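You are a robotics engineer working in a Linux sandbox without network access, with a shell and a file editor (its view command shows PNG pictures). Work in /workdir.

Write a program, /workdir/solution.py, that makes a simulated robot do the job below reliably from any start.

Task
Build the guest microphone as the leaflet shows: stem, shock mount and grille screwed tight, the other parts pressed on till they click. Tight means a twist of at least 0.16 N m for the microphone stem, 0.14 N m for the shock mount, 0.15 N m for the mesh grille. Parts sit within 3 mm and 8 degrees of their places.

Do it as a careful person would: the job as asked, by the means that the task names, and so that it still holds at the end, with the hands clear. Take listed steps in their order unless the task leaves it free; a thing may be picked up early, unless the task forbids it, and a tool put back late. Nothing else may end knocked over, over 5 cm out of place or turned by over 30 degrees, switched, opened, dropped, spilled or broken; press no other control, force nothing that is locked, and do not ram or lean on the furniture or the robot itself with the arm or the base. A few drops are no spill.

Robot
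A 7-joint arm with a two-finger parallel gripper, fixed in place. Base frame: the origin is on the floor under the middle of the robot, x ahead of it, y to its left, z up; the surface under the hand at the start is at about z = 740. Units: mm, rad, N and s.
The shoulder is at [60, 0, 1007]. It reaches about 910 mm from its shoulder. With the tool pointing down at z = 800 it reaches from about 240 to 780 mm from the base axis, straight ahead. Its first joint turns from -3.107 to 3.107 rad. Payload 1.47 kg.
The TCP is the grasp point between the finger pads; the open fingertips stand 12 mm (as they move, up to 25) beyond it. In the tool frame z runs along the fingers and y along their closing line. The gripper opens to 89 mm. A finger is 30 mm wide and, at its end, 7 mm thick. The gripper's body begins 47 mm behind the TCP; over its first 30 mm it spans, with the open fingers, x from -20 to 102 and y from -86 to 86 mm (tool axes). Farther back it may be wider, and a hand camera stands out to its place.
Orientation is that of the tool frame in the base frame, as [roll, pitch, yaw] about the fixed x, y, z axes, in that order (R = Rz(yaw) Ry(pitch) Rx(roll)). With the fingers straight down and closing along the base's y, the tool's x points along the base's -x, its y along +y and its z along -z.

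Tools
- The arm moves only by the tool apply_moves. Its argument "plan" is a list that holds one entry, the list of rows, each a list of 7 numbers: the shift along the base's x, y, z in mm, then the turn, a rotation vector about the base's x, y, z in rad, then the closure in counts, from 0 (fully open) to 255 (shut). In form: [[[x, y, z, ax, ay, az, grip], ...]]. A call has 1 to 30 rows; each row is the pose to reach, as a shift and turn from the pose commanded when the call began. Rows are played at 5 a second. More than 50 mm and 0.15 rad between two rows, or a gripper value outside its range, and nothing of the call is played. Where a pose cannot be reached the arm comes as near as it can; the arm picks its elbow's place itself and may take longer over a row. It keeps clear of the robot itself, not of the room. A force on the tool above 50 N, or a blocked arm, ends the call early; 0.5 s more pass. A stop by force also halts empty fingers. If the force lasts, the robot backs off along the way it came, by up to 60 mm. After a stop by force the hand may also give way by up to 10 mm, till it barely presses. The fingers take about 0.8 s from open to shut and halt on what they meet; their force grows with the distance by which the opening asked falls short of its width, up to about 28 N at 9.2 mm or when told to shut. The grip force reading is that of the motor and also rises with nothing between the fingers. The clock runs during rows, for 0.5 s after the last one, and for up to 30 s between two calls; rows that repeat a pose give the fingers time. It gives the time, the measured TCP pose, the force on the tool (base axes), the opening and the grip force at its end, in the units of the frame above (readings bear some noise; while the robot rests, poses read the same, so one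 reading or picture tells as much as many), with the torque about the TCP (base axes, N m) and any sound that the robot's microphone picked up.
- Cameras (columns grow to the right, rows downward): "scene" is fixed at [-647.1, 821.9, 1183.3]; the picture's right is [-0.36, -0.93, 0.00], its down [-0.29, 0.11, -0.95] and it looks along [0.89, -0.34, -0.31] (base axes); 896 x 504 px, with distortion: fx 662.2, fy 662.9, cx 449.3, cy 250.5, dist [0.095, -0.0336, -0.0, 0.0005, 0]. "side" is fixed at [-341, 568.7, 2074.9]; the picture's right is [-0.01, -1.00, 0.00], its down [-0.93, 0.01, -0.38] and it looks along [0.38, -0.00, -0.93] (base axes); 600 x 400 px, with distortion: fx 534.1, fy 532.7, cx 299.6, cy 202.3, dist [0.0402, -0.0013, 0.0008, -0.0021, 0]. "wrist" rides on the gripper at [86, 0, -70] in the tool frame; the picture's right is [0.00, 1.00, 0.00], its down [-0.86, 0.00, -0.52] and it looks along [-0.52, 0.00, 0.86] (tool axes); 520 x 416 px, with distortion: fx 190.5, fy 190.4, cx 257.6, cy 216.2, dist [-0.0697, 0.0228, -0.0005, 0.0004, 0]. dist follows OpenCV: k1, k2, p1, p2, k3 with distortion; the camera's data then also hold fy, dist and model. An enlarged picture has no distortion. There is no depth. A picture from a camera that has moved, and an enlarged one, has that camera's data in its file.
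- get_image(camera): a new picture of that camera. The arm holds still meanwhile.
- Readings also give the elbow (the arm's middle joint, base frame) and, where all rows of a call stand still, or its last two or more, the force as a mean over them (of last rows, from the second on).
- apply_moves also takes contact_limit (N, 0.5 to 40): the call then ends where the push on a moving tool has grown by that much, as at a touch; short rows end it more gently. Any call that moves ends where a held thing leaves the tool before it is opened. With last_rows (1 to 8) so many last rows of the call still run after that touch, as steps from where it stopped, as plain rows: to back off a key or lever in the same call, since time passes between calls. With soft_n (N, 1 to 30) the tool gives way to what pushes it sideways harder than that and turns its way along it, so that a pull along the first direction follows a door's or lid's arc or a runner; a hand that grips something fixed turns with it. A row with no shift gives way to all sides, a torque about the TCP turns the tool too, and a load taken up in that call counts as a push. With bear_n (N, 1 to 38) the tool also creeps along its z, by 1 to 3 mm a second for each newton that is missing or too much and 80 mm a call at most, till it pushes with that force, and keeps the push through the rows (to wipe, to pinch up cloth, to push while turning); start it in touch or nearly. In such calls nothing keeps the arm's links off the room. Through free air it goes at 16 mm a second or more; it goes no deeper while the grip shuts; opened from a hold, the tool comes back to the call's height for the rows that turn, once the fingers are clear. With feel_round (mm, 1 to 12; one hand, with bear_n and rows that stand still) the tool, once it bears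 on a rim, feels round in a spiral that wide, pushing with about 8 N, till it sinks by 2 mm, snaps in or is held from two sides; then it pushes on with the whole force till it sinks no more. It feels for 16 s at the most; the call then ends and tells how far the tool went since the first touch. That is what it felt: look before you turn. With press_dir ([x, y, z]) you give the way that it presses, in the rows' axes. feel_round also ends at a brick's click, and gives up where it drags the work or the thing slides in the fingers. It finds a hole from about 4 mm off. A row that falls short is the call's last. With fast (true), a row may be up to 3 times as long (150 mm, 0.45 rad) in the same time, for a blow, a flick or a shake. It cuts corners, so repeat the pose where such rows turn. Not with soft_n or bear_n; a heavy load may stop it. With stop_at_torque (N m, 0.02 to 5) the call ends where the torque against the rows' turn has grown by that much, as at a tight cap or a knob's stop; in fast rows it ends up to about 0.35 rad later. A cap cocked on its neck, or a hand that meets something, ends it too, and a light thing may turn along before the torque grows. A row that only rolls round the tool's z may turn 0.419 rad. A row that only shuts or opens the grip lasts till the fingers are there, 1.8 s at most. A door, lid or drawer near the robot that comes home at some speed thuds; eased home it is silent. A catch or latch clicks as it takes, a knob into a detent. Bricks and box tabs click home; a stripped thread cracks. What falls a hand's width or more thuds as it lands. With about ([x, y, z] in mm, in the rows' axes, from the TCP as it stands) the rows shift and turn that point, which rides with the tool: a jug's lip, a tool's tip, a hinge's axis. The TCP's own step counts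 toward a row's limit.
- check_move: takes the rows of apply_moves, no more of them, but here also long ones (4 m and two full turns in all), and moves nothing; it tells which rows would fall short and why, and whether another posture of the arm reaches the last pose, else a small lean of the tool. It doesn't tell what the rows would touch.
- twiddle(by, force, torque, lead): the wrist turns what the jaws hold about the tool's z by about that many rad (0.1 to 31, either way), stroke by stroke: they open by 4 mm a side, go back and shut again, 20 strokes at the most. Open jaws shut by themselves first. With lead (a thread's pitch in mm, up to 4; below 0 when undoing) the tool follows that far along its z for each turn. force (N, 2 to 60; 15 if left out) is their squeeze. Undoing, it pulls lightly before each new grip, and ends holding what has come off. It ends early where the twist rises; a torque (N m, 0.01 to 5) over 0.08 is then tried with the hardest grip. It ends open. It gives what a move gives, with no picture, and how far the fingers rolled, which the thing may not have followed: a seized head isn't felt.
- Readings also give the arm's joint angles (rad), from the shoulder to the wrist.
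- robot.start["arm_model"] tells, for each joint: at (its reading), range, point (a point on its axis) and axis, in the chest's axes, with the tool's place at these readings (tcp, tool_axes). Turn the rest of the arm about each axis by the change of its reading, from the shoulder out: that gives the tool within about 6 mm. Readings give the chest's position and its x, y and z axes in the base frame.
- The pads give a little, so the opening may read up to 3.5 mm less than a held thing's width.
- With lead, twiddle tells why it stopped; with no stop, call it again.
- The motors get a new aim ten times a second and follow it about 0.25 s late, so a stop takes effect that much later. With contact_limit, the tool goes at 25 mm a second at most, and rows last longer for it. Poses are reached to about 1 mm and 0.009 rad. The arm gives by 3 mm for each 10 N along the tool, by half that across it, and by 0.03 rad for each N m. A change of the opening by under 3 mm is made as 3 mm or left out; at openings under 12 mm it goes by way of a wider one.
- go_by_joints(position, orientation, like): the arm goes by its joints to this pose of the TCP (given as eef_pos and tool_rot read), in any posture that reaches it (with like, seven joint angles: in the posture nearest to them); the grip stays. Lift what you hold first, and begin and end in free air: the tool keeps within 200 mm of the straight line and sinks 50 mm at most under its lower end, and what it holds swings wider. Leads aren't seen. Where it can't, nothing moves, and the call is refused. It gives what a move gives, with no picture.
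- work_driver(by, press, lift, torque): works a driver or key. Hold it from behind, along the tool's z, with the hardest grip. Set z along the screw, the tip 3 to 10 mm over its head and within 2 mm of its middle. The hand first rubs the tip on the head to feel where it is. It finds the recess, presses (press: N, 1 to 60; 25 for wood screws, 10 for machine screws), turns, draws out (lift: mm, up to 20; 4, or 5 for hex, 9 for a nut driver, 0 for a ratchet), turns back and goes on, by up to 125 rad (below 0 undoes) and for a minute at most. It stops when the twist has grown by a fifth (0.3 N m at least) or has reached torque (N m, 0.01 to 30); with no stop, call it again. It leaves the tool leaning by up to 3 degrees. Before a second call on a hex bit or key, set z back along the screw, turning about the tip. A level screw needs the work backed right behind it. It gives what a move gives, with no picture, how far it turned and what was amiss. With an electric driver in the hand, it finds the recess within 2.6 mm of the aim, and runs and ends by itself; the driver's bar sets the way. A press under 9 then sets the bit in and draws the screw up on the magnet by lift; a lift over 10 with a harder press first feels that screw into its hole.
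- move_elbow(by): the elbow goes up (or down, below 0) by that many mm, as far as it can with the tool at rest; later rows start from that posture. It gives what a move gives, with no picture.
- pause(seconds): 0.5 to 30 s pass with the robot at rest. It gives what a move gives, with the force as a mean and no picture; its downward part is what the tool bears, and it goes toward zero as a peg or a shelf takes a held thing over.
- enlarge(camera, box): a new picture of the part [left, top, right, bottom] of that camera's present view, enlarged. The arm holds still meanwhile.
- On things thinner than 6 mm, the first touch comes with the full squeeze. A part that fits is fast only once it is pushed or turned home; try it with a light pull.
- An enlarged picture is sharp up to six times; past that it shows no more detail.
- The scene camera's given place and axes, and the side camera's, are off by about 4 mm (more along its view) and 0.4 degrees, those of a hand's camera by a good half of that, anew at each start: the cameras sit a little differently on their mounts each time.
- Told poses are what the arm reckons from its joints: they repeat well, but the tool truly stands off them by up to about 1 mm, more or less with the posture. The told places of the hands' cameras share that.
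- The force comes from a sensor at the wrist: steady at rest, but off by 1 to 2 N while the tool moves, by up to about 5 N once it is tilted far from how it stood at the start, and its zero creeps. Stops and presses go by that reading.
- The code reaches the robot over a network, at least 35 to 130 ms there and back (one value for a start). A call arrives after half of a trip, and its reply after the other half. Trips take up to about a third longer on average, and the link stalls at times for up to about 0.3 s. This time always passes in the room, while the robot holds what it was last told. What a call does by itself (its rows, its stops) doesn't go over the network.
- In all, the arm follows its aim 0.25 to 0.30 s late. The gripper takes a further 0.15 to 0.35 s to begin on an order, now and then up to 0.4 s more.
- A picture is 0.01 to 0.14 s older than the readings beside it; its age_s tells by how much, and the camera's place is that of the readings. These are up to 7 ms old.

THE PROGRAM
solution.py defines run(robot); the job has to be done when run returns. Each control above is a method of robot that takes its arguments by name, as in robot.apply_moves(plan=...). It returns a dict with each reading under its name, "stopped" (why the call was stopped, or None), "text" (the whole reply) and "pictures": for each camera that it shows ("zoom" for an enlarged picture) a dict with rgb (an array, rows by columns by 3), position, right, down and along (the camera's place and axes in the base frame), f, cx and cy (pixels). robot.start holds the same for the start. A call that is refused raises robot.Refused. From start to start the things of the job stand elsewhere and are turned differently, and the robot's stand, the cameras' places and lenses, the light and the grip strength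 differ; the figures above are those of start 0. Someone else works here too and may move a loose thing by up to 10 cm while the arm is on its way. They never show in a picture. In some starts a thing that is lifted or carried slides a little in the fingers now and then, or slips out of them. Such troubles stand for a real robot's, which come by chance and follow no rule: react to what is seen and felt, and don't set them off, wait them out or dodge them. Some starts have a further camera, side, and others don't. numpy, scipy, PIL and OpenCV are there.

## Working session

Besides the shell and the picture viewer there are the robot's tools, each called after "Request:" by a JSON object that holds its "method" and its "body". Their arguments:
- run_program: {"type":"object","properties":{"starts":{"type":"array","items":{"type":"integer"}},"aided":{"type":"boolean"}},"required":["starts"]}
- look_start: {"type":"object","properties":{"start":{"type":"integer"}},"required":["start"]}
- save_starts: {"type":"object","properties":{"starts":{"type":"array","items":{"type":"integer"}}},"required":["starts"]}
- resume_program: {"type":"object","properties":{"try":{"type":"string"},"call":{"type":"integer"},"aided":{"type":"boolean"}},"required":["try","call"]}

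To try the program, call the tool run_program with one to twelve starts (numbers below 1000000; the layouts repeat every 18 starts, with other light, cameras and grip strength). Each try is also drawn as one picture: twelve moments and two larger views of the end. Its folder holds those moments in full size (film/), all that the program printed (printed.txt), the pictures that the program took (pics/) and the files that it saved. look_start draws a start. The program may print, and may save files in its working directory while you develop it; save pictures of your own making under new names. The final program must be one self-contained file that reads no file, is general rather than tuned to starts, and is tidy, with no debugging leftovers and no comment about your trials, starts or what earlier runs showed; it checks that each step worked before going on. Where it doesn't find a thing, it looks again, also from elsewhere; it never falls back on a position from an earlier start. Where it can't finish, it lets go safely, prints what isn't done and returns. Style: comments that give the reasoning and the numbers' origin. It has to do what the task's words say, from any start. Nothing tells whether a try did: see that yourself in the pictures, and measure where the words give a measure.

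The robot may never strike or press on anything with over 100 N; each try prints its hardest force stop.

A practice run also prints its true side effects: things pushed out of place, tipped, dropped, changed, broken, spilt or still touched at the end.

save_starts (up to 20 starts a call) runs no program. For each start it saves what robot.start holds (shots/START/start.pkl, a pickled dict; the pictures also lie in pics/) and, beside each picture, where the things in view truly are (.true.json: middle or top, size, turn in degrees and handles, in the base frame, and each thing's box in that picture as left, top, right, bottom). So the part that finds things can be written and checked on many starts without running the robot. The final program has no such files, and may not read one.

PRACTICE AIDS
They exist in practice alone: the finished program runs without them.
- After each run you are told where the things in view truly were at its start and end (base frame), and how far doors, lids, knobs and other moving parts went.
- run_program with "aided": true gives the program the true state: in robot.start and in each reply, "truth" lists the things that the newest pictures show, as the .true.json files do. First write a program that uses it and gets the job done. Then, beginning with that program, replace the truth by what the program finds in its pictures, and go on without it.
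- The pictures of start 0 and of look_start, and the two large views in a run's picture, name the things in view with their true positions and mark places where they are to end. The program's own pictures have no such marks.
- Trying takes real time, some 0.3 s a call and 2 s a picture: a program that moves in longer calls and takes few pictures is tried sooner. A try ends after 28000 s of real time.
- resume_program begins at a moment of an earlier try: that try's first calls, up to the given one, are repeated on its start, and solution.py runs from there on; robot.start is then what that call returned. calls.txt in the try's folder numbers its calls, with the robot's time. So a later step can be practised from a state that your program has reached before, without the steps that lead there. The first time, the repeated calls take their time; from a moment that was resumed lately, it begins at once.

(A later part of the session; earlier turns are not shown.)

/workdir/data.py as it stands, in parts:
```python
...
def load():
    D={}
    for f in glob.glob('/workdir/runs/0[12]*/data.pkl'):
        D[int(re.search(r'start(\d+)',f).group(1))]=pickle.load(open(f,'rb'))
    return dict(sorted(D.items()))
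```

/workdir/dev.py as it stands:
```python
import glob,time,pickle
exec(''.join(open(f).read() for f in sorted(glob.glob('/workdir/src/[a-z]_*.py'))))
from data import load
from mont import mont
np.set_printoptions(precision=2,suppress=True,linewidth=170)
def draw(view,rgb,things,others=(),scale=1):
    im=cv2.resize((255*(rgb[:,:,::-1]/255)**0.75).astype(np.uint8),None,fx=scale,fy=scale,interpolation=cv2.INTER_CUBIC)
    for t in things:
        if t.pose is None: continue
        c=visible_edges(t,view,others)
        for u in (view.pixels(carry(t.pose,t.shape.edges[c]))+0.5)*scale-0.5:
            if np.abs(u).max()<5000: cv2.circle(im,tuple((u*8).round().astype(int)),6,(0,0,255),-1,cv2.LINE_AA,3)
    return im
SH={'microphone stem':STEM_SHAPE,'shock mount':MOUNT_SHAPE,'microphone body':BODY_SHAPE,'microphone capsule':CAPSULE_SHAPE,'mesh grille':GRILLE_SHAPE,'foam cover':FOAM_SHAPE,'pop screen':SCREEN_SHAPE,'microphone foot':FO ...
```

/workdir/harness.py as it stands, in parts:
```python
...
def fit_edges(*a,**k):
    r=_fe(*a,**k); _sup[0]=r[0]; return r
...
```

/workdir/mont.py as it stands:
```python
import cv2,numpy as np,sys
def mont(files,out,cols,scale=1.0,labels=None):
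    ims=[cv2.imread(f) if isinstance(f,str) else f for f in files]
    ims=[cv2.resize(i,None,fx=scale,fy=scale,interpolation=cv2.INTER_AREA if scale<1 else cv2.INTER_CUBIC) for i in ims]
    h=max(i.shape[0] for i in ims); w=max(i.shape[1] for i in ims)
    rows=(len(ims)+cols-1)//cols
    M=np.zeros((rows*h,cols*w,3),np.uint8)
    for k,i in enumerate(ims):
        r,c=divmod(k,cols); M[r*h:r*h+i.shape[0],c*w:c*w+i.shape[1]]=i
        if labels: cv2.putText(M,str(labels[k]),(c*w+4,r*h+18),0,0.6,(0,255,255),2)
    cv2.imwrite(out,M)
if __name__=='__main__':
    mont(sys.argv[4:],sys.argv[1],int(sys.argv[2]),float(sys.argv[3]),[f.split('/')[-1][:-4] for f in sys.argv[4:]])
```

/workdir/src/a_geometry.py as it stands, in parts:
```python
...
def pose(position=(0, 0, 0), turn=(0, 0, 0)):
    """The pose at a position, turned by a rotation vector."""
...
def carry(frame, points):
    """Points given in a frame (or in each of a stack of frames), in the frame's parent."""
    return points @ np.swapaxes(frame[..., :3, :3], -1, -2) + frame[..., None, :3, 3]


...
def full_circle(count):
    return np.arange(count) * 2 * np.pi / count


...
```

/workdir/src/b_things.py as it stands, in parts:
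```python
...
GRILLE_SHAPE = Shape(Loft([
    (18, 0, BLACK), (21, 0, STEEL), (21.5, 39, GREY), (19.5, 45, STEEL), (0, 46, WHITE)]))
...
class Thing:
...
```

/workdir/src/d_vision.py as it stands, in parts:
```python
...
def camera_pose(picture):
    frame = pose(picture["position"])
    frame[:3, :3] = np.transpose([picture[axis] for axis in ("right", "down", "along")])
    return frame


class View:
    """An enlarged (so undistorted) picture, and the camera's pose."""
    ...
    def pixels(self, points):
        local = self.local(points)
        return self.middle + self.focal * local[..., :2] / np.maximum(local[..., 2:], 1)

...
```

```bash
cd /workdir; ls runs/023_start0/o | sed -n 40,80p | tr '\n' ' '; ls runs/023_start0/pics | head; python mont.py v/m.jpg 3 0.9 runs/023_start0/o/0291_hold.jpg runs/023_start0/o/0292_hold.jpg runs/023_start0/o/0288_check.jpg runs/023_start11/o/0309_hold.jpg runs/023_start11/o/0310_hold.jpg runs/023_start11/o/0313_hold.jpg 2>&1 | tail -1
```

```text
0150_hold.jpg 0151_hold.jpg 0195_check.jpg 0198_inspect.jpg 0201_inspect.jpg 0204_inspect.jpg 0208_check.jpg 0216_check.jpg 0216_hold.jpg 0217_hold.jpg 0218_check.jpg 0220_check.jpg 0220_hold.jpg 0221_hold.jpg 0232_check.jpg 0235_inspect.jpg 0238_inspect.jpg 0241_inspect.jpg 0245_check.jpg 0253_check.jpg 0253_hold.jpg 0254_hold.jpg 0255_check.jpg 0257_check.jpg 0257_hold.jpg 0258_hold.jpg 0270_check.jpg 0273_inspect.jpg 0276_inspect.jpg 0279_inspect.jpg 0283_check.jpg 0291_check.jpg 0291_hold.jpg 0292_hold.jpg 0293_check.jpg 0295_check.jpg 0295_hold.jpg 0296_hold.jpg 0300_check.jpg 0300_hold.jpg 0301_hold.jpg 000_scene.json
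000_scene.png
000_side.json
000_side.png
000_wrist.json
000_wrist.png
004_zoom.json
004_zoom.png
005_zoom.json
005_zoom.png
```

```bash
cd /workdir; python mont.py v/m.jpg 3 0.7 runs/023_start0/o/0291_hold.jpg runs/023_start0/o/0292_hold.jpg runs/023_start0/o/0283_check.jpg runs/023_start11/o/0309_hold.jpg runs/023_start11/o/0310_hold.jpg runs/023_start11/o/0313_hold.jpg 2>&1 | tail -1; python -c "
import cv2; print(cv2.imread('v/m.jpg').shape, cv2.imread('runs/023_start0/o/0291_hold.jpg').shape)"
```

```text
(584, 1092, 3) (417, 520, 3)
```

View /workdir/v/m.jpg

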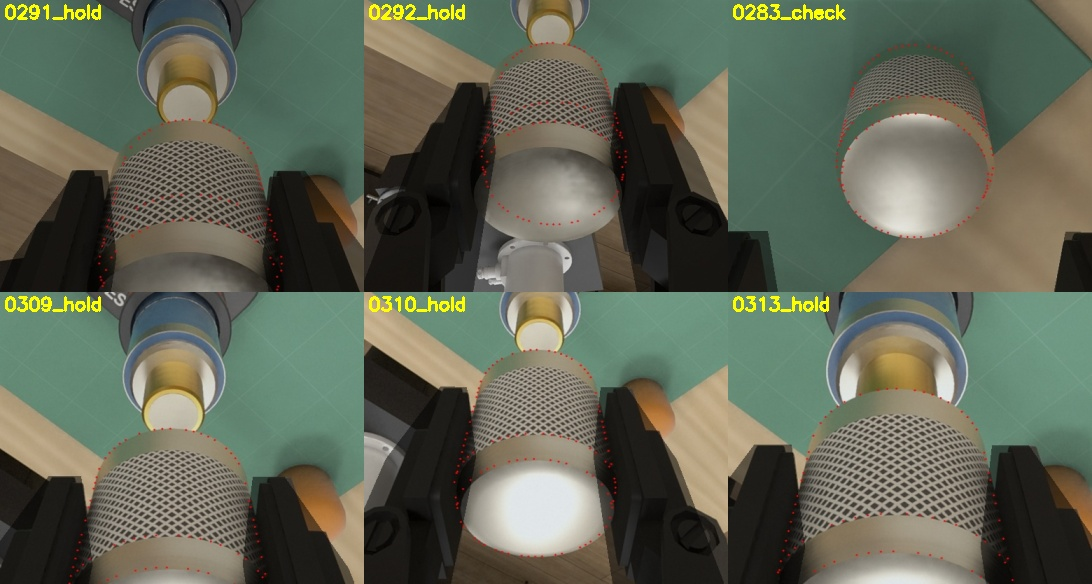

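```bash
cd /workdir; grep -n "pic 270" runs/023_start11/log.txt | head -1; awk '/pic 270 moved/{f=1} f{print} /pic 322 moved/{exit}' runs/023_start11/log.txt | sed 's/ q=\[[^]]*\]//' | cut -c1-230
```

```text
283:  hold True 0.89 pic 270 moved [ 2.22  0.46 -2.    0.01 -0.82  0.  ] microphone capsule c=[465.7  53.7 994.7] tilt=1.1 err=[1.7 1.7 1.7] true tilt=0
  hold True 0.89 pic 270 moved [ 2.22  0.46 -2.    0.01 -0.82  0.  ] microphone capsule c=[465.7  53.7 994.7] tilt=1.1 err=[1.7 1.7 1.7] true tilt=0
  check True 0.80 pic 272 microphone foot c=[465.   79.8 763. ] tilt=0.0 err=[ 1.  -0.2  0. ] true tilt=0 yaw=-90.8/-91.0
  check True 0.68 pic 270 microphone body c=[465.4  52.1 889.5] tilt=0.0 err=[ 1.4  0.1 -0.5] true tilt=0
  #273 t=408.5 n=3 [ -0.37  -1.88 -34.79   0.02  -0.01   0.02 255.  ]  -> [463.6, 50.6, 975.0] w=22.8 F=[-0.6, -0.4, 0.2] Mz=0.0  
  hold True 0.86 pic 274 moved [ 0.91  0.34 -1.18  0.01 -0.22  0.  ] microphone capsule c=[466.7  52.5 960.7] tilt=0.3 err=[2.7 2.5 2.7] true tilt=1
  check True 0.61 pic 274 microphone body c=[465.6  52.1 889.5] tilt=0.0 err=[ 1.6  0.1 -0.5] true tilt=0
  #276 t=410.0 n=3 [ -1.11  -0.41  -9.7    0.    -0.    -0.   255.  ]  -> [462.0, 50.1, 965.7] w=22.8 F=[-0.6, -0.6, 0.2] Mz=-0.01  
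  #277 t=411.2 n=3 [  0.49   0.09  -0.4    0.    -0.    -0.   255.  ]  -> [462.3, 50.4, 965.6] w=22.8 F=[-0.5, -0.7, 0.1] Mz=0.0  
  #278 t=412.4 n=11 [  0.19  -0.21 -15.3   -0.     0.    -0.   255.  ] {'contact_limit': 3.5} -> [462.7, 50.7, 965.6] w=22.8 F=[-1.1, -0.8, 0.9] Mz=0.0  stopped in row 3: the force on the tool changed by as much as was asked; the 
  #279 t=430.0 n=3 [  0.   0.   0.   0.   0.   0. 255.] {'bear_n': 8, 'feel_round': 4} -> [464.0, 49.6, 958.5] w=22.8 F=[-3.9, 6.8, 5.2] Mz=0.01  
  inserted over_seat=4.2
press microphone capsule cpu=57
  #280 t=432.0 n=7 [  0.   0.   0.   0.   0.   0. 255.] {'bear_n': 6, 'soft_n': 1} -> [463.7, 50.0, 958.5] w=22.8 F=[-0.9, 0.8, 6.0] Mz=0.0  
  #281 t=434.0 n=7 [  0.   0.   0.   0.   0.   0. 255.] {'bear_n': 11, 'soft_n': 1} -> [463.6, 50.3, 958.2] w=22.8 F=[-1.1, -0.9, 10.7] Mz=0.0  
  #282 t=436.0 n=7 [  0.   0.   0.   0.   0.   0. 255.] {'bear_n': 16, 'soft_n': 1} -> [463.6, 50.4, 958.1] w=22.8 F=[-1.1, -0.4, 15.5] Mz=0.0  
  #283 t=438.0 n=7 [  0.   0.   0.   0.   0.   0. 255.] {'bear_n': 21, 'soft_n': 1} -> [463.8, 50.4, 956.4] w=22.8 F=[-2.2, -0.6, 20.3] Mz=0.0  
  #284 t=440.0 n=7 [  0.   0.   0.   0.   0.   0. 255.] {'bear_n': 26, 'soft_n': 1} -> [463.3, 50.6, 955.1] w=22.8 F=[-1.1, -0.8, 24.3] Mz=-0.01 snap 
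  #285 t=441.0 n=2 [  0.     0.     7.29   0.     0.     0.   255.  ]  -> [462.8, 50.5, 955.2] w=22.8 F=[4.1, -0.3, 11.6] Mz=-0.02  
  #286 t=442.6 n=1 [  0.     0.     0.     0.     0.     0.   160.45]  -> [462.9, 50.4, 955.2] w=32.9 F=[-0.5, -0.3, 0.4] Mz=0.01  
  #287 t=444.0 n=4 [ -2.59  -1.23  69.94   0.     0.     0.   160.45]  -> [455.8, 49.1, 1016.8] w=32.9 F=[-0.7, -0.6, 0.2] Mz=0.0  
  check True 0.71 pic 288 microphone capsule c=[465.6  51.2 941.5] tilt=0.1 err=[1.6 1.2 1.5] true tilt=0
advance mesh grille cpu=57
inspect mesh grille cpu=57
  #290 t=447.0 n=11 [  88.45 -155.68 -150.07   -0.01    0.02   -0.23  160.45]  -> [544.3, -106.8, 865.9] w=32.9 F=[-0.4, -0.4, 0.6] Mz=0.0  
  #293 t=449.2 n=7 [-101.73   -3.35    7.57   -0.     -0.      0.52  160.45]  -> [442.9, -110.1, 873.8] w=32.9 F=[-0.2, -0.5, 0.4] Mz=-0.01  
  #296 t=452.2 n=11 [ 46.31 -82.89  -0.56   0.     0.    -1.05 160.45]  -> [488.7, -193.1, 873.8] w=32.9 F=[-0.4, -0.2, 0.3] Mz=0.0  
  inspect True 1.09 mesh grille c=[ 530.5 -113.8  768.6] tilt=0.4 err=[ 2.5  0.2 -0.4] true tilt=0
pick mesh grille cpu=58
approach mesh grille cpu=58
  #298 t=454.5 n=1 [ 0.    0.    0.    0.    0.    0.   85.96]  -> [488.7, -192.9, 873.9] w=58.7 F=[-0.4, -0.4, 0.4] Mz=0.0  
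  #300 t=456.0 n=4 [ 41.33  79.43 -20.28  -0.    -0.     0.22  85.96]  -> [531.2, -113.6, 853.6] w=58.7 F=[-0.3, -0.4, 0.0] Mz=0.01  
  approach slant=0 lean=0 hold=[-0.    0.   37.56]
  check True 0.58 pic 301 mesh grille c=[ 530.3 -113.9  768.6] tilt=0.4 err=[ 2.3  0.1 -0.4] true tilt=0
  #302 t=457.2 n=3 [-1.27 -0.09 -9.93 -0.    0.   -0.   85.96]  -> [528.7, -114.1, 843.6] w=58.7 F=[-0.6, -0.5, 0.3] Mz=0.0  
  #303 t=460.0 n=3 [  1.52   0.24 -53.92  -0.    -0.     0.01  85.96] {'contact_limit': 3.5} -> [530.3, -113.4, 789.2] w=58.7 F=[-0.4, -0.4, 0.4] Mz=0.01  
  #304 t=461.2 n=3 [-0.04 -0.48 -5.52 -0.   -0.   -0.   85.96] {'contact_limit': 3.5} -> [531.3, -114.5, 784.0] w=58.7 F=[-0.2, -0.6, 0.4] Mz=0.01  
  #305 t=463.1 n=1 [  0.   0.   0.   0.   0.   0. 255.]  -> [530.6, -114.5, 784.1] w=42.4 F=[-0.1, -0.6, 0.5] Mz=0.0  
  #306 t=464.3 n=3 [  0.   0.  30.   0.   0.   0. 255.]  -> [530.6, -114.3, 814.7] w=42.4 F=[-0.4, -0.2, 0.0] Mz=0.0  
insert mesh grille cpu=58
  #308 t=467.3 n=11 [-64.82 166.57 219.28   0.01   0.01   0.55 255.  ]  -> [465.8, 52.8, 1033.4] w=42.4 F=[-0.2, -0.4, -0.1] Mz=0.0  
  hold True 0.47 pic 309 moved [ 0.4   0.61 -1.79 -0.02 -0.89 -0.  ] mesh grille c=[ 466.6   52.7 1019.7] tilt=1.0 err=[2.6 2.7 1.7] true tilt=1
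  check True 0.80 pic 311 microphone foot c=[463.6  78.1 763. ] tilt=0.0 err=[0.6 0.1 0. ] true tilt=0 yaw=-90.0/-90.0
  check True 0.58 pic 309 microphone capsule c=[464.3  50.3 940. ] tilt=0.0 err=[ 1.3  0.3 -0. ] true tilt=0
  #312 t=469.0 n=3 [ -2.43  -2.59 -34.22   0.01  -0.01   0.02 255.  ]  -> [463.5, 49.9, 999.2] w=42.4 F=[-0.5, -0.3, 0.2] Mz=0.0  
  hold True 0.45 pic 313 moved [ 0.15  0.18 -0.15 -0.    0.09 -0.  ] mesh grille c=[464.7  50.  985.7] tilt=0.2 err=[2.7 2.  1.7] true tilt=1
  check True 0.59 pic 313 microphone capsule c=[464.7  50.4 940. ] tilt=0.0 err=[ 1.7  0.4 -0. ] true tilt=0
  #315 t=470.4 n=3 [ -0.     0.44  -9.18  -0.     0.    -0.   255.  ]  -> [463.5, 50.3, 989.6] w=42.4 F=[-0.2, -0.4, 0.1] Mz=0.01  
  #316 t=471.6 n=3 [ -0.     0.04   0.42   0.     0.    -0.   255.  ]  -> [463.5, 50.1, 990.7] w=42.4 F=[-0.3, -0.4, 0.0] Mz=0.0  
  #317 t=475.9 n=25 [ -0.     0.24 -36.68  -0.01  -0.     0.01 255.  ] {'contact_limit': 3.5} -> [463.8, 50.5, 967.6] w=42.4 F=[-0.3, -0.2, 0.8] Mz=0.01  stopped in row 19: the force on the tool changed by as much as was asked; th
  #318 t=493.1 n=3 [  0.   0.   0.   0.   0.   0. 255.] {'bear_n': 8, 'feel_round': 4} -> [466.7, 51.8, 963.7] w=42.4 F=[-8.5, -6.7, 10.8] Mz=0.0  
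SETBACK in insert: it did not go on
SETBACK in advance: it did not go on
back_off  cpu=59
  #319 t=494.5 n=3 [  0.   0.  45.   0.   0.   0. 255.] {'contact_limit': 10} -> [464.9, 51.9, 963.0] w=42.0 F=[-2.4, -1.8, -0.5] Mz=0.01  stopped in row 2: the force on the tool changed by as much as was asked; the commanded pos
advance mesh grille cpu=59
insert mesh grille cpu=59
  #321 t=496.6 n=7 [ -1.39  -1.34  69.02   0.01  -0.02  -0.18 255.  ]  -> [463.9, 51.0, 1032.8] w=42.0 F=[-0.2, -0.5, -0.2] Mz=0.0 pop 
  hold True 0.44 pic 322 moved [ 0.02  0.13 -0.73 -0.03 -0.94 -0.  ] mesh grille c=[ 465.5   50.9 1020. ] tilt=0.8 err=[3.5 1.9 2. ] true tilt=0
```

```bash
cd /workdir; awk '/approach mesh grille/{f=1} f{print} /^screw/{if(f) exit}' runs/021_start11/log.txt | sed 's/ q=\[[^]]*\]//' | cut -c1-230; cat runs/023_start11/pics/309_zoom.json; ls runs/023_start11/pics | tail -3
```

```text
approach mesh grille cpu=32
  #339 t=427.4 n=1 [ 0.    0.    0.    0.    0.    0.   85.96]  -> [459.7, -66.7, 874.6] w=59.3 F=[-0.6, -0.6, 0.2] Mz=0.0  
  #341 t=428.8 n=4 [ 70.71 -47.07 -20.57  -0.    -0.01  -0.06  85.96]  -> [530.9, -113.8, 853.4] w=59.3 F=[-0.5, -0.5, 0.5] Mz=-0.01  
  approach slant=0 lean=0 hold=[-0.    0.   37.56]
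  check True 0.63 pic 342 mesh grille c=[ 530.4 -114.3  769. ] tilt=0.5 err=[ 2.4 -0.3  0. ] true tilt=0
  #343 t=430.1 n=3 [-0.91  0.02 -9.31 -0.    0.    0.   85.96]  -> [529.9, -113.8, 844.7] w=59.3 F=[-0.7, -0.5, 0.7] Mz=0.0  
  #344 t=432.9 n=3 [  0.36  -0.32 -54.61   0.    -0.     0.    85.96] {'contact_limit': 3.5} -> [529.8, -113.9, 790.1] w=59.3 F=[-0.4, -0.5, 0.7] Mz=0.01  
  #345 t=434.1 n=3 [ 0.49 -0.26 -6.01  0.   -0.   -0.01 85.96] {'contact_limit': 3.5} -> [530.8, -114.4, 783.7] w=59.3 F=[-0.6, -0.1, 0.9] Mz=0.0  
  #346 t=436.0 n=1 [  0.   0.   0.   0.   0.   0. 255.]  -> [530.9, -114.1, 784.0] w=42.8 F=[-0.5, -0.4, 0.5] Mz=0.0  
  #347 t=437.2 n=3 [  0.   0.  30.   0.   0.   0. 255.]  -> [531.0, -114.2, 815.0] w=42.8 F=[-0.6, -0.6, 0.0] Mz=-0.01  
insert mesh grille cpu=32
  #349 t=440.2 n=11 [-63.02 166.03 218.46   0.     0.01   0.32 255.  ]  -> [467.7, 51.6, 1033.0] w=42.8 F=[-0.3, -0.4, -0.2] Mz=0.0  
  check True 0.79 pic 351 microphone foot c=[467.1  80.3 763. ] tilt=0.0 err=[1.1 0.3 0. ] true tilt=0 yaw=-90.0/-90.0
  hold True 0.64 pic 350 moved [ 0.57  0.69 -1.03 -0.02 -0.23 -0.  ] mesh grille c=[ 468.2   51.2 1019.1] tilt=0.4 err=[2.2 1.2 1.1] true tilt=1
  check True 0.67 pic 350 microphone capsule c=[467.4  51.6 940. ] tilt=0.0 err=[ 1.4 -0.4 -0. ] true tilt=0
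  #353 t=441.7 n=3 [ -0.85   0.39 -33.57   0.    -0.01   0.   255.  ]  -> [466.4, 52.5, 998.8] w=42.8 F=[-0.4, -0.6, 0.2] Mz=0.0  
  hold True 0.66 pic 354 moved [ 0.16  0.21 -0.07 -0.    0.01 -0.  ] mesh grille c=[467.3  52.  984.9] tilt=0.5 err=[2.3 2.  0.9] true tilt=0
  check True 0.60 pic 354 microphone capsule c=[467.3  51.6 940. ] tilt=0.0 err=[ 1.3 -0.4 -0. ] true tilt=0
  #355 t=443.0 n=3 [  0.11  -0.46  -8.44   0.01   0.    -0.01 255.  ]  -> [467.2, 51.8, 990.7] w=42.8 F=[-0.3, -0.8, 0.1] Mz=0.01  
  #356 t=444.2 n=3 [ -0.69   0.24  -0.34  -0.    -0.     0.   255.  ]  -> [466.3, 51.6, 990.4] w=42.8 F=[-0.3, -0.5, 0.1] Mz=0.0  
  #357 t=448.7 n=23 [  0.21   0.44 -34.04  -0.    -0.     0.   255.  ] {'contact_limit': 3.5} -> [467.1, 52.8, 963.6] w=42.8 F=[2.0, 1.0, 0.4] Mz=0.0  stopped in row 20: the force on the tool changed by as much as was asked; the c
  inserted over_seat=5.2
screw mesh grille cpu=32
{"position": [524.8, 109.0, 1047.1], "right": [0.6977, -0.7163, -0.0002], "down": [-0.6193, -0.6034, 0.5024], "along": [-0.36, -0.3505, -0.8646], "f": 839.6, "cx": 251.0, "cy": 14.8, "age_s": 0.038}447_zoom.png
448_zoom.json
448_zoom.png
```

```bash
cd /workdir; grep -H "  correction" runs/0[12][0-9]_*/log.txt | awk '!s[$1]++' | cut -c1-120; grep -H "hold .*capsule" runs/02[0-3]_*/log.txt | cut -c1-190 | head -20; grep -n "= " runs/023_start11/log.txt | head -10 | cut -c1-150;  grep -n "= " runs/021_start11/log.txt | head -10 | cut -c1-150
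```

```text
runs/021_start0/log.txt:  correction [-0.93 -0.22 -1.16 -8.55  4.28 -0.74]
runs/021_start11/log.txt:  correction [ 1.75 -1.45  2.46 -1.49  2.52 -6.13]
runs/023_start0/log.txt:  correction [ -0.69  -0.78  -1.83 -10.93   4.22  -2.13]
runs/023_start11/log.txt:  correction [  1.3   -3.3    1.76 -10.03   4.08  -4.46]
runs/023_start2/log.txt:  correction [ 0.27 -0.15  1.23 -9.53 -2.1  -7.14]
runs/021_start11/log.txt:  hold True 0.92 pic 301 moved [ 0.66  0.3  -0.94 -0.   -0.65 -0.  ] microphone capsule c=[468.7  48.9 993.5] tilt=0.6 err=[ 1.7 -1.1  1.5] true tilt=1
runs/021_start11/log.txt:  hold True 0.93 pic 305 moved [ 0.33  0.13  0.02 -0.   -0.12 -0.  ] microphone capsule c=[467.9  51.7 960.4] tilt=0.4 err=[ 1.9 -0.3  1.4] true tilt=0
runs/023_start0/log.txt:  hold True 0.83 pic 253 moved [ 0.94  0.07 -1.2  -0.   -0.2   0.  ] microphone capsule c=[185.3 542.6 994. ] tilt=0.2 err=[ 0.3 -0.4  1. ] true tilt=0
runs/023_start0/log.txt:  hold True 0.71 pic 257 moved [-0.02  0.09 -0.94 -0.   -3.86 -0.  ] microphone capsule c=[184.8 543.8 961. ] tilt=3.9 err=[ 0.8 -0.2  2. ] true tilt=0
runs/023_start11/log.txt:  hold True 0.89 pic 270 moved [ 2.22  0.46 -2.    0.01 -0.82  0.  ] microphone capsule c=[465.7  53.7 994.7] tilt=1.1 err=[1.7 1.7 1.7] true tilt=0
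runs/023_start11/log.txt:  hold True 0.86 pic 274 moved [ 0.91  0.34 -1.18  0.01 -0.22  0.  ] microphone capsule c=[466.7  52.5 960.7] tilt=0.3 err=[2.7 2.5 2.7] true tilt=1
runs/023_start2/log.txt:  hold True 0.91 pic 268 moved [ 0.97  0.51  0.02  0.01 -0.43 -0.  ] microphone capsule c=[258.5 540.9 992.1] tilt=0.0 err=[ 1.5 -0.1  1.1] true tilt=0
runs/023_start2/log.txt:  hold True 0.91 pic 272 moved [ 0.22  0.19 -0.67  0.    0.01  0.  ] microphone capsule c=[259.4 541.7 960.3] tilt=0.1 err=[ 1.4 -0.3  1.3] true tilt=0
26:  = microphone foot c=[466.2  80.4 763. ] tilt=0.0 err=[1.2 0.4 0. ] true tilt=0 yaw=-89.8/-90.0
27:  = leaflet c=[692.2  96.8 872.8] tilt=0.0
28:  = pop screen's holder c=[474.9 321.  754.4] tilt=0.5
29:  = microphone stem c=[368.2  98.3 760.1] tilt=94.7 err=[2.2 0.3 1.1] true tilt=96
30:  = shock mount c=[326.7 305.6 772.7] tilt=13.7 err=[ 1.7 -2.4  4.7] true tilt=0
31:  = microphone body c=[439.  -56.1 768.1] tilt=91.6 err=[ 1.  -0.1  1.1] true tilt=90
32:  = microphone capsule c=[302.7 101.4 759.6] tilt=5.1 err=[ 0.7 -0.6  2.6] true tilt=0
33:  = mesh grille c=[ 529.3 -114.2  768.6] tilt=0.2 err=[ 1.3 -0.2 -0.4] true tilt=0
34:  = foam cover c=[ 401.3 -174.2  775.6] tilt=3.7 err=[ 1.3 -0.2  0.6] true tilt=0
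35:  = pop screen c=[475.8 320.9 857.4] tilt=0.5 err=[0.8 0.9 0.4] true tilt=0 yaw=-90.0/-90.0
50:  = microphone foot c=[466.2  80.2 763. ] tilt=0.0 err=[1.2 0.2 0. ] true tilt=0 yaw=-89.9/-90.0
51:  = leaflet c=[693.   96.5 872.8] tilt=0.0
52:  = pop screen's holder c=[479.2 321.  754. ] tilt=0.9
53:  = microphone stem c=[363.5  95.7 760.2] tilt=97.3 err=[-2.5 -2.3  1.2] true tilt=96
54:  = shock mount c=[325.  308.4 771.1] tilt=0.2 err=[-0.   0.4  3.1] true tilt=0
55:  = microphone body c=[438.9 -55.2 768.5] tilt=92.3 err=[0.9 0.8 1.5] true tilt=90
56:  = microphone capsule c=[302.2 102.  756.7] tilt=2.4 err=[ 0.2 -0.  -0.3] true tilt=0
57:  = mesh grille c=[ 528.8 -113.   769.9] tilt=0.1 err=[0.8 1.  0.9] true tilt=0
58:  = foam cover c=[ 400.3 -171.5  777.3] tilt=6.5 err=[0.3 2.5 2.3] true tilt=0
59:  = pop screen c=[475.6 320.8 857. ] tilt=0.1 err=[ 0.6  0.8 -0. ] true tilt=0 yaw=-90.2/-90.0
```

```bash
cd /workdir; python mont.py v/m.jpg 2 1.0 runs/023_start11/o/0270_hold.jpg runs/023_start11/o/0274_hold.jpg runs/023_start0/o/0253_hold.jpg runs/023_start2/o/0268_hold.jpg 2>&1 | tail -1; cat data.py; python - <<E
import pickle
d=pickle.load(open('/workdir/shots/0/start.pkl','rb'))
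print(d.keys()); print(d['pictures']['wrist'].keys())
E
head -c 900 shots/0/pics/*wrist.true.json
```

```text
import pickle,glob,re,numpy as np
def load():
    D={}
    for f in glob.glob('/workdir/runs/0[12]*/data.pkl'):
        D[int(re.search(r'start(\d+)',f).group(1))]=pickle.load(open(f,'rb'))
    return dict(sorted(D.items()))
dict_keys(['stopped', 'text', 'time_s', 'eef_pos', 'tool_rot', 'force', 'moment', 'gripper_width', 'gripper_force', 'joint angles', 'elbow', 'chest position', 'chest axes', 'pictures', 'arm_model'])
dict_keys(['position', 'right', 'down', 'along', 'f', 'cx', 'cy', 'fy', 'dist', 'model', 'age_s', 'rgb'])
{"time_s": 0.0, "things": [{"name": "microphone stem", "centre": [41.0, 680.0, 759.0], "size": [30.0, 30.0, 70.0], "yaw": -1.0, "tilt": 96, "foot_top_z": [741.0, 778.0], "box": [398, 141, 428, 177]}, {"name": "shock mount", "centre": [-55.0, 522.0, 765.0], "size": [58.0, 58.0, 44.0], "yaw": -155.0, "tilt": 13, "foot_top_z": [735.0, 795.0], "box": [326, 81, 369, 124]}, {"name": "microphone body", "centre": [64.0, 468.0, 767.0], "size": [42.0, 42.0, 95.0], "yaw": 21.0, "tilt": 90, "foot_top_z": [746.0, 788.0], "box": [280, 157, 331, 187]}, {"name": "microphone capsule", "centre": [233.0, 404.0, 757.0], "size": [23.0, 23.0, 22.0], "yaw": -137.0, "tilt": 0, "foot_top_z": [746.0, 768.0], "box": [266, 230, 275, 243]}, {"name": "mesh grille", "centre": [377.0, 409.0, 769.0], "size": [43.0, 43.0, 46.0], "yaw": -71.0, "tilt": 0, "foot_top_z": [746.0, 792.0], "box": [262, 269, 279, 291]}, {"name":
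```

View /workdir/v/m.jpg

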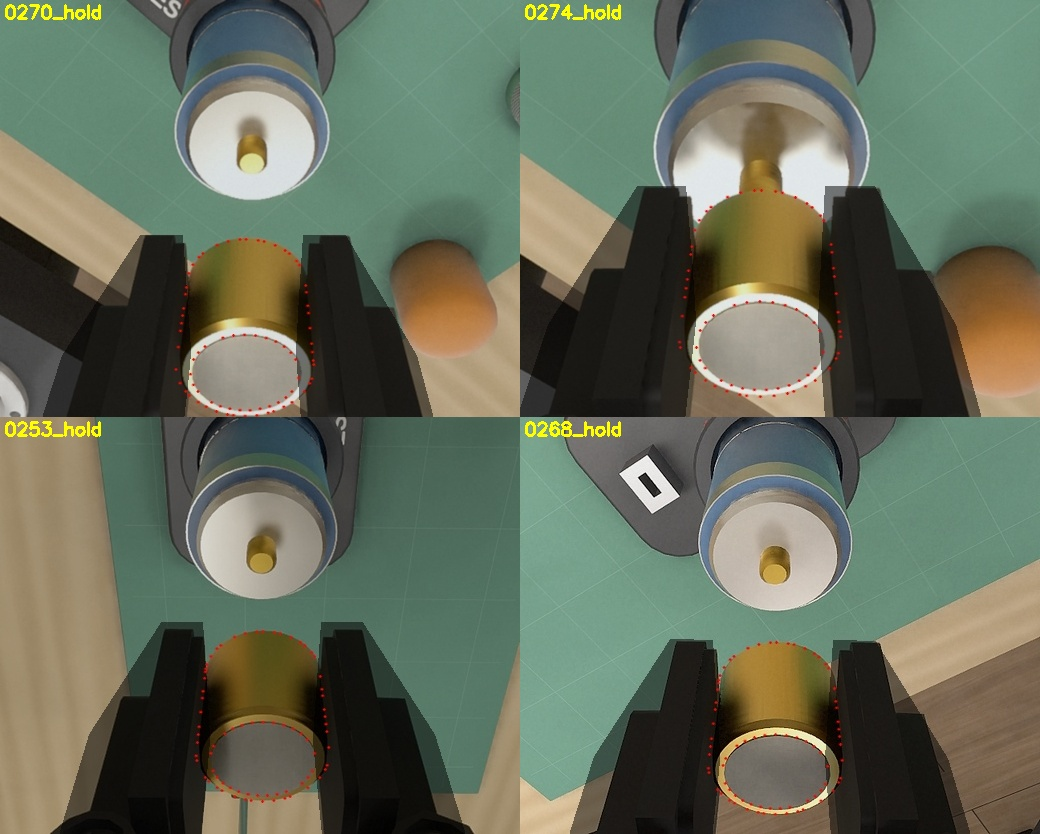

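```bash
cd /workdir; cp -r src src_bak3; cat > t10.py <<'E'
from dev import *
import json
def pic(run,n):
    j=json.load(open(f'/workdir/runs/{run}/pics/{n:03d}_zoom.json')); j['rgb']=cv2.imread(f'/workdir/runs/{run}/pics/{n:03d}_zoom.png')[:,:,::-1]; return j
if __name__=='__main__':
  ims=[]
  for run,ns,c in (('023_start11',(291,294,297,301),(530.3,-113.9,768.6)),):
    ps=[pic(run,n) for n in ns]; vs=[View(p) for p in ps]
    for v,p in zip(vs,ps):
        t=Thing('g',GRILLE_SHAPE,pose=pose(np.array(c)-GRILLE_SHAPE.centre))
        print(fit_edges(t,[v],(3,3,1,.01,.01,.01))[0],t.centre)
        im=cv2.resize(p['rgb'][:,:,::-1],None,fx=2,fy=2,interpolation=cv2.INTER_CUBIC)
        for r,h,col in ((21,0,(0,0,255)),(21,8,(255,0,0)),(21,32,(255,0,255)),(21,39,(0,255,255))):
            a=full_circle(40); P=carry(t.pose,np.c_[r*np.cos(a),r*np.sin(a),0*a+h])
            for u in (v.pixels(P)+.5)*2-.5: cv2.circle(im,tuple((u*8).round().astype(int)),10,col,-1,cv2.LINE_AA,3)
        u=(v.pixels(t.centre)*2).astype(int); ims.append(cv2.resize(im[max(0,u[1]-330):u[1]+330,max(0,u[0]-290):u[0]+290],(522,594)))
  cv2.imwrite('v/m.jpg',np.hstack(ims[1:]))
E
python t10.py
```

```text
Traceback (most recent call last):
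  File "/workdir/t10.py", line 8, in <module>
    ps=[pic(run,n) for n in ns]; vs=[View(p) for p in ps]
        ~~~^^^^^^^
  File "/workdir/t10.py", line 4, in pic
    j=json.load(open(f'/workdir/runs/{run}/pics/{n:03d}_zoom.json')); j['rgb']=cv2.imread(f'/workdir/runs/{run}/pics/{n:03d}_zoom.png')[:,:,::-1]; return j
                ~~~~^^^^^^^^^^^^^^^^^^^^^^^^^^^^^^^^^^^^^^^^^^^^^^^
FileNotFoundError: [Errno 2] No such file or directory: '/workdir/runs/023_start11/pics/291_zoom.json'
```

View /workdir/v/m.jpg

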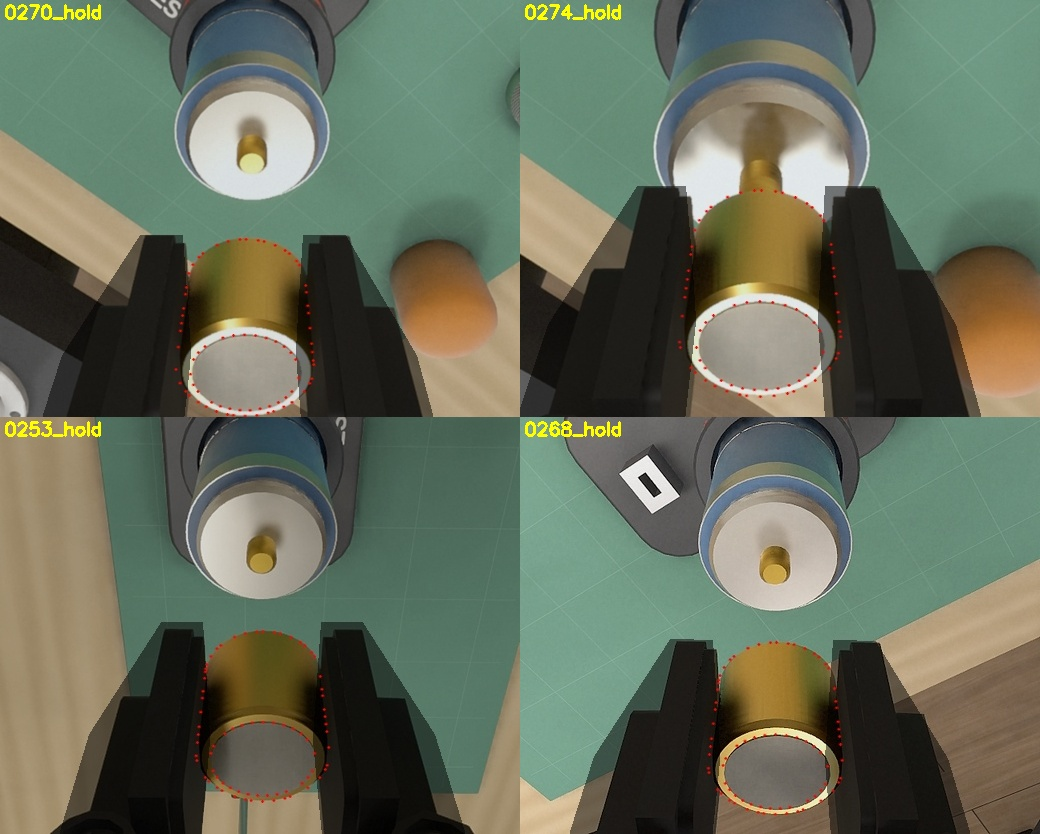

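```bash
cd /workdir; ls runs/023_start11/pics | grep png | tr '\n' ' ' | sed 's/_zoom.png//g'; ls runs/023_start11/o | grep -E "^0(29|30|31)" | tr '\n' ' '; du -sh runs; df -h /workdir | tail -1
```

```text
000_scene.png 000_side.png 000_wrist.png 005 006 009 010 014 015 018 019 023 027 032 035 039 042 046 051 061 062 063 065 066 079 126 130 133 136 141 146 150 153 156 157 160 161 164 165 169 170 174 177 180 185 193 194 195 197 198 242 245 248 251 255 264 265 266 268 269 281 284 287 292 296 304 305 306 308 309 324 327 330 333 337 346 347 348 350 351 360 361 362 364 365 374 375 376 378 379 388 389 390 392 393 402 403 404 406 407 416 417 418 420 421 429 430 431 434 435 443 444 445 447 448 0291_inspect.jpg 0294_inspect.jpg 0297_inspect.jpg 0301_check.jpg 0309_check.jpg 0309_hold.jpg 0310_hold.jpg 0311_check.jpg 0313_check.jpg 0313_hold.jpg 0314_hold.jpg 1.1G	runs
/dev/vda        252G  2.5G   79G   3% /
```

```bash
cd /workdir; sed -i 's/(291,294,297,301)/(281,284,287,292)/' t10.py; python t10.py
```

```text
0.40910314739985376 [ 529.68 -113.29  768.87]
nan [ 530.3 -113.9  768.6]Traceback (most recent call last):
  File "/workdir/t10.py", line 16, in <module>
    u=(v.pixels(t.centre)*2).astype(int); ims.append(cv2.resize(im[max(0,u[1]-330):u[1]+330,max(0,u[0]-290):u[0]+290],(522,594)))
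                                                     ~~~~~~~~~~^^^^^^^^^^^^^^^^^^^^^^^^^^^^^^^^^^^^^^^^^^^^^^^^^^^^^^^^^^^^^^^^^
cv2.error: OpenCV(4.12.0) /io/opencv/modules/imgproc/src/resize.cpp:4208: error: (-215:Assertion failed) !ssize.empty() in function 'resize'
```

View /workdir/v/m.jpg

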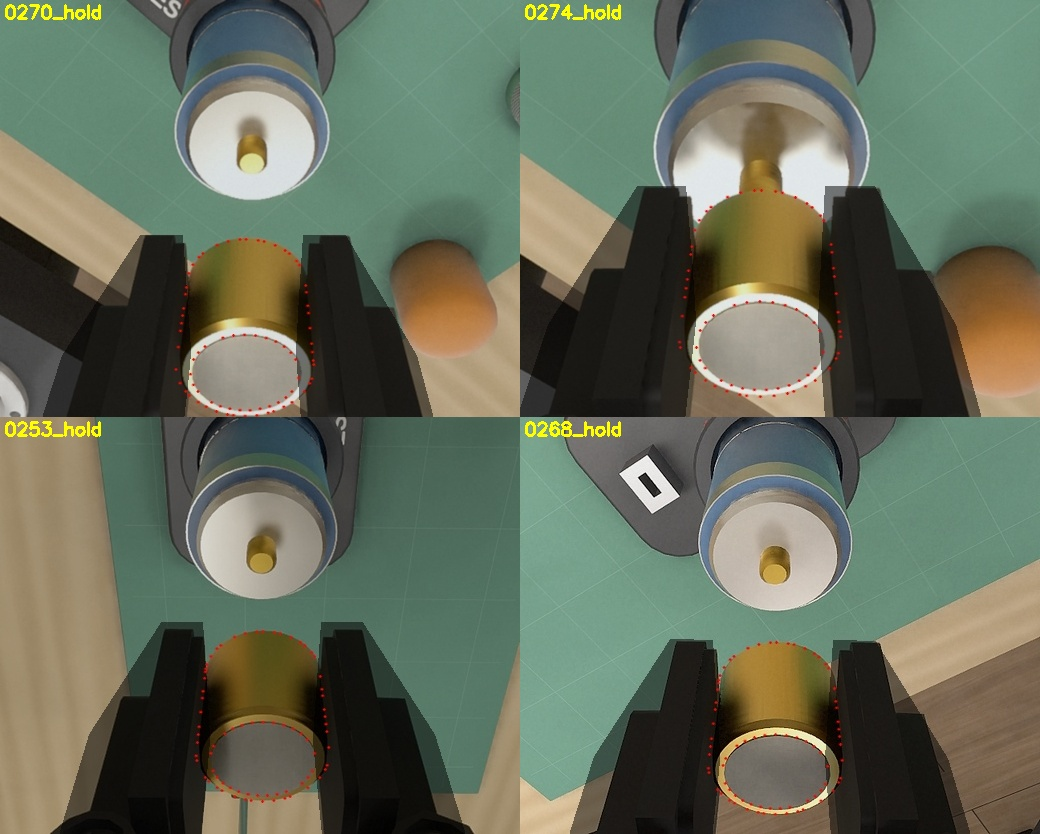

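```bash
cd /workdir; cat > t10.py <<'E'
from dev import *
import json
def pic(f):
    j=json.load(open(f[:-4]+'.json')); j['rgb']=cv2.imread(f)[:,:,::-1]; return j
def near(run,c,maxd=300):
    out=[]
    for f in sorted(glob.glob(f'/workdir/runs/{run}/pics/*_zoom.png')):
        j=json.load(open(f[:-4]+'.json')); l=(np.array(c)-j['position'])@camera_pose(j)[:3,:3]
        u=np.array([j['cx'],j['cy']])+j['f']*l[:2]/l[2]
        if 0<l[2]<maxd and np.abs(u-(260,208)).max()<60 and j['f']>500: out.append(f)
    return out
if __name__=='__main__':
  ims=[]
  for run,c in (('023_start11',(530.3,-113.9,768.6)),('021_start11',(530.3,-113.9,768.6))):
    for f in near(run,c):
        p=pic(f); v=View(p)
        t=Thing('g',GRILLE_SHAPE,pose=pose(np.array(c)-GRILLE_SHAPE.centre))
        print(f,fit_edges(t,[v],(3,3,1,.01,.01,.01))[0],t.centre)
        im=cv2.resize(p['rgb'][:,:,::-1],None,fx=2,fy=2,interpolation=cv2.INTER_CUBIC)
        for r,h,col in ((21,0,(0,0,255)),(21,8,(255,0,0)),(21,32,(255,0,255)),(21,39,(0,255,255))):
            a=full_circle(40); P=carry(t.pose,np.c_[r*np.cos(a),r*np.sin(a),0*a+h])
            for u in (v.pixels(P)+.5)*2-.5: cv2.circle(im,tuple((u*8).round().astype(int)),10,col,-1,cv2.LINE_AA,3)
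        u=(v.pixels(t.centre)*2).astype(int); ims.append(cv2.resize(im[max(0,u[1]-280):u[1]+280,max(0,u[0]-240):u[0]+240],(480,560)))
  cv2.imwrite('v/m.jpg',np.hstack(ims[1:4]))
E
python t10.py
```

```text
/workdir/runs/023_start11/pics/327_zoom.png 0.5395466396099361 [ 528.39 -112.85  769.84]
/workdir/runs/023_start11/pics/330_zoom.png 0.4909074936332594 [ 528.66 -113.71  769.62]
/workdir/runs/023_start11/pics/333_zoom.png 0.5313249497691716 [ 530.41 -111.71  769.84]
/workdir/runs/023_start11/pics/337_zoom.png 0.5296313114501131 [ 528.58 -112.32  769.9 ]
/workdir/runs/021_start11/pics/370_zoom.png 0.4894435660714831 [ 530.67 -111.89  769.27]
/workdir/runs/021_start11/pics/373_zoom.png 0.46818403871073927 [ 533.06 -112.94  769.54]
/workdir/runs/021_start11/pics/376_zoom.png 0.4705711533833285 [ 529.84 -113.28  769.65]
/workdir/runs/021_start11/pics/381_zoom.png 0.5080575768022545 [ 528.76 -112.56  769.9 ]
```

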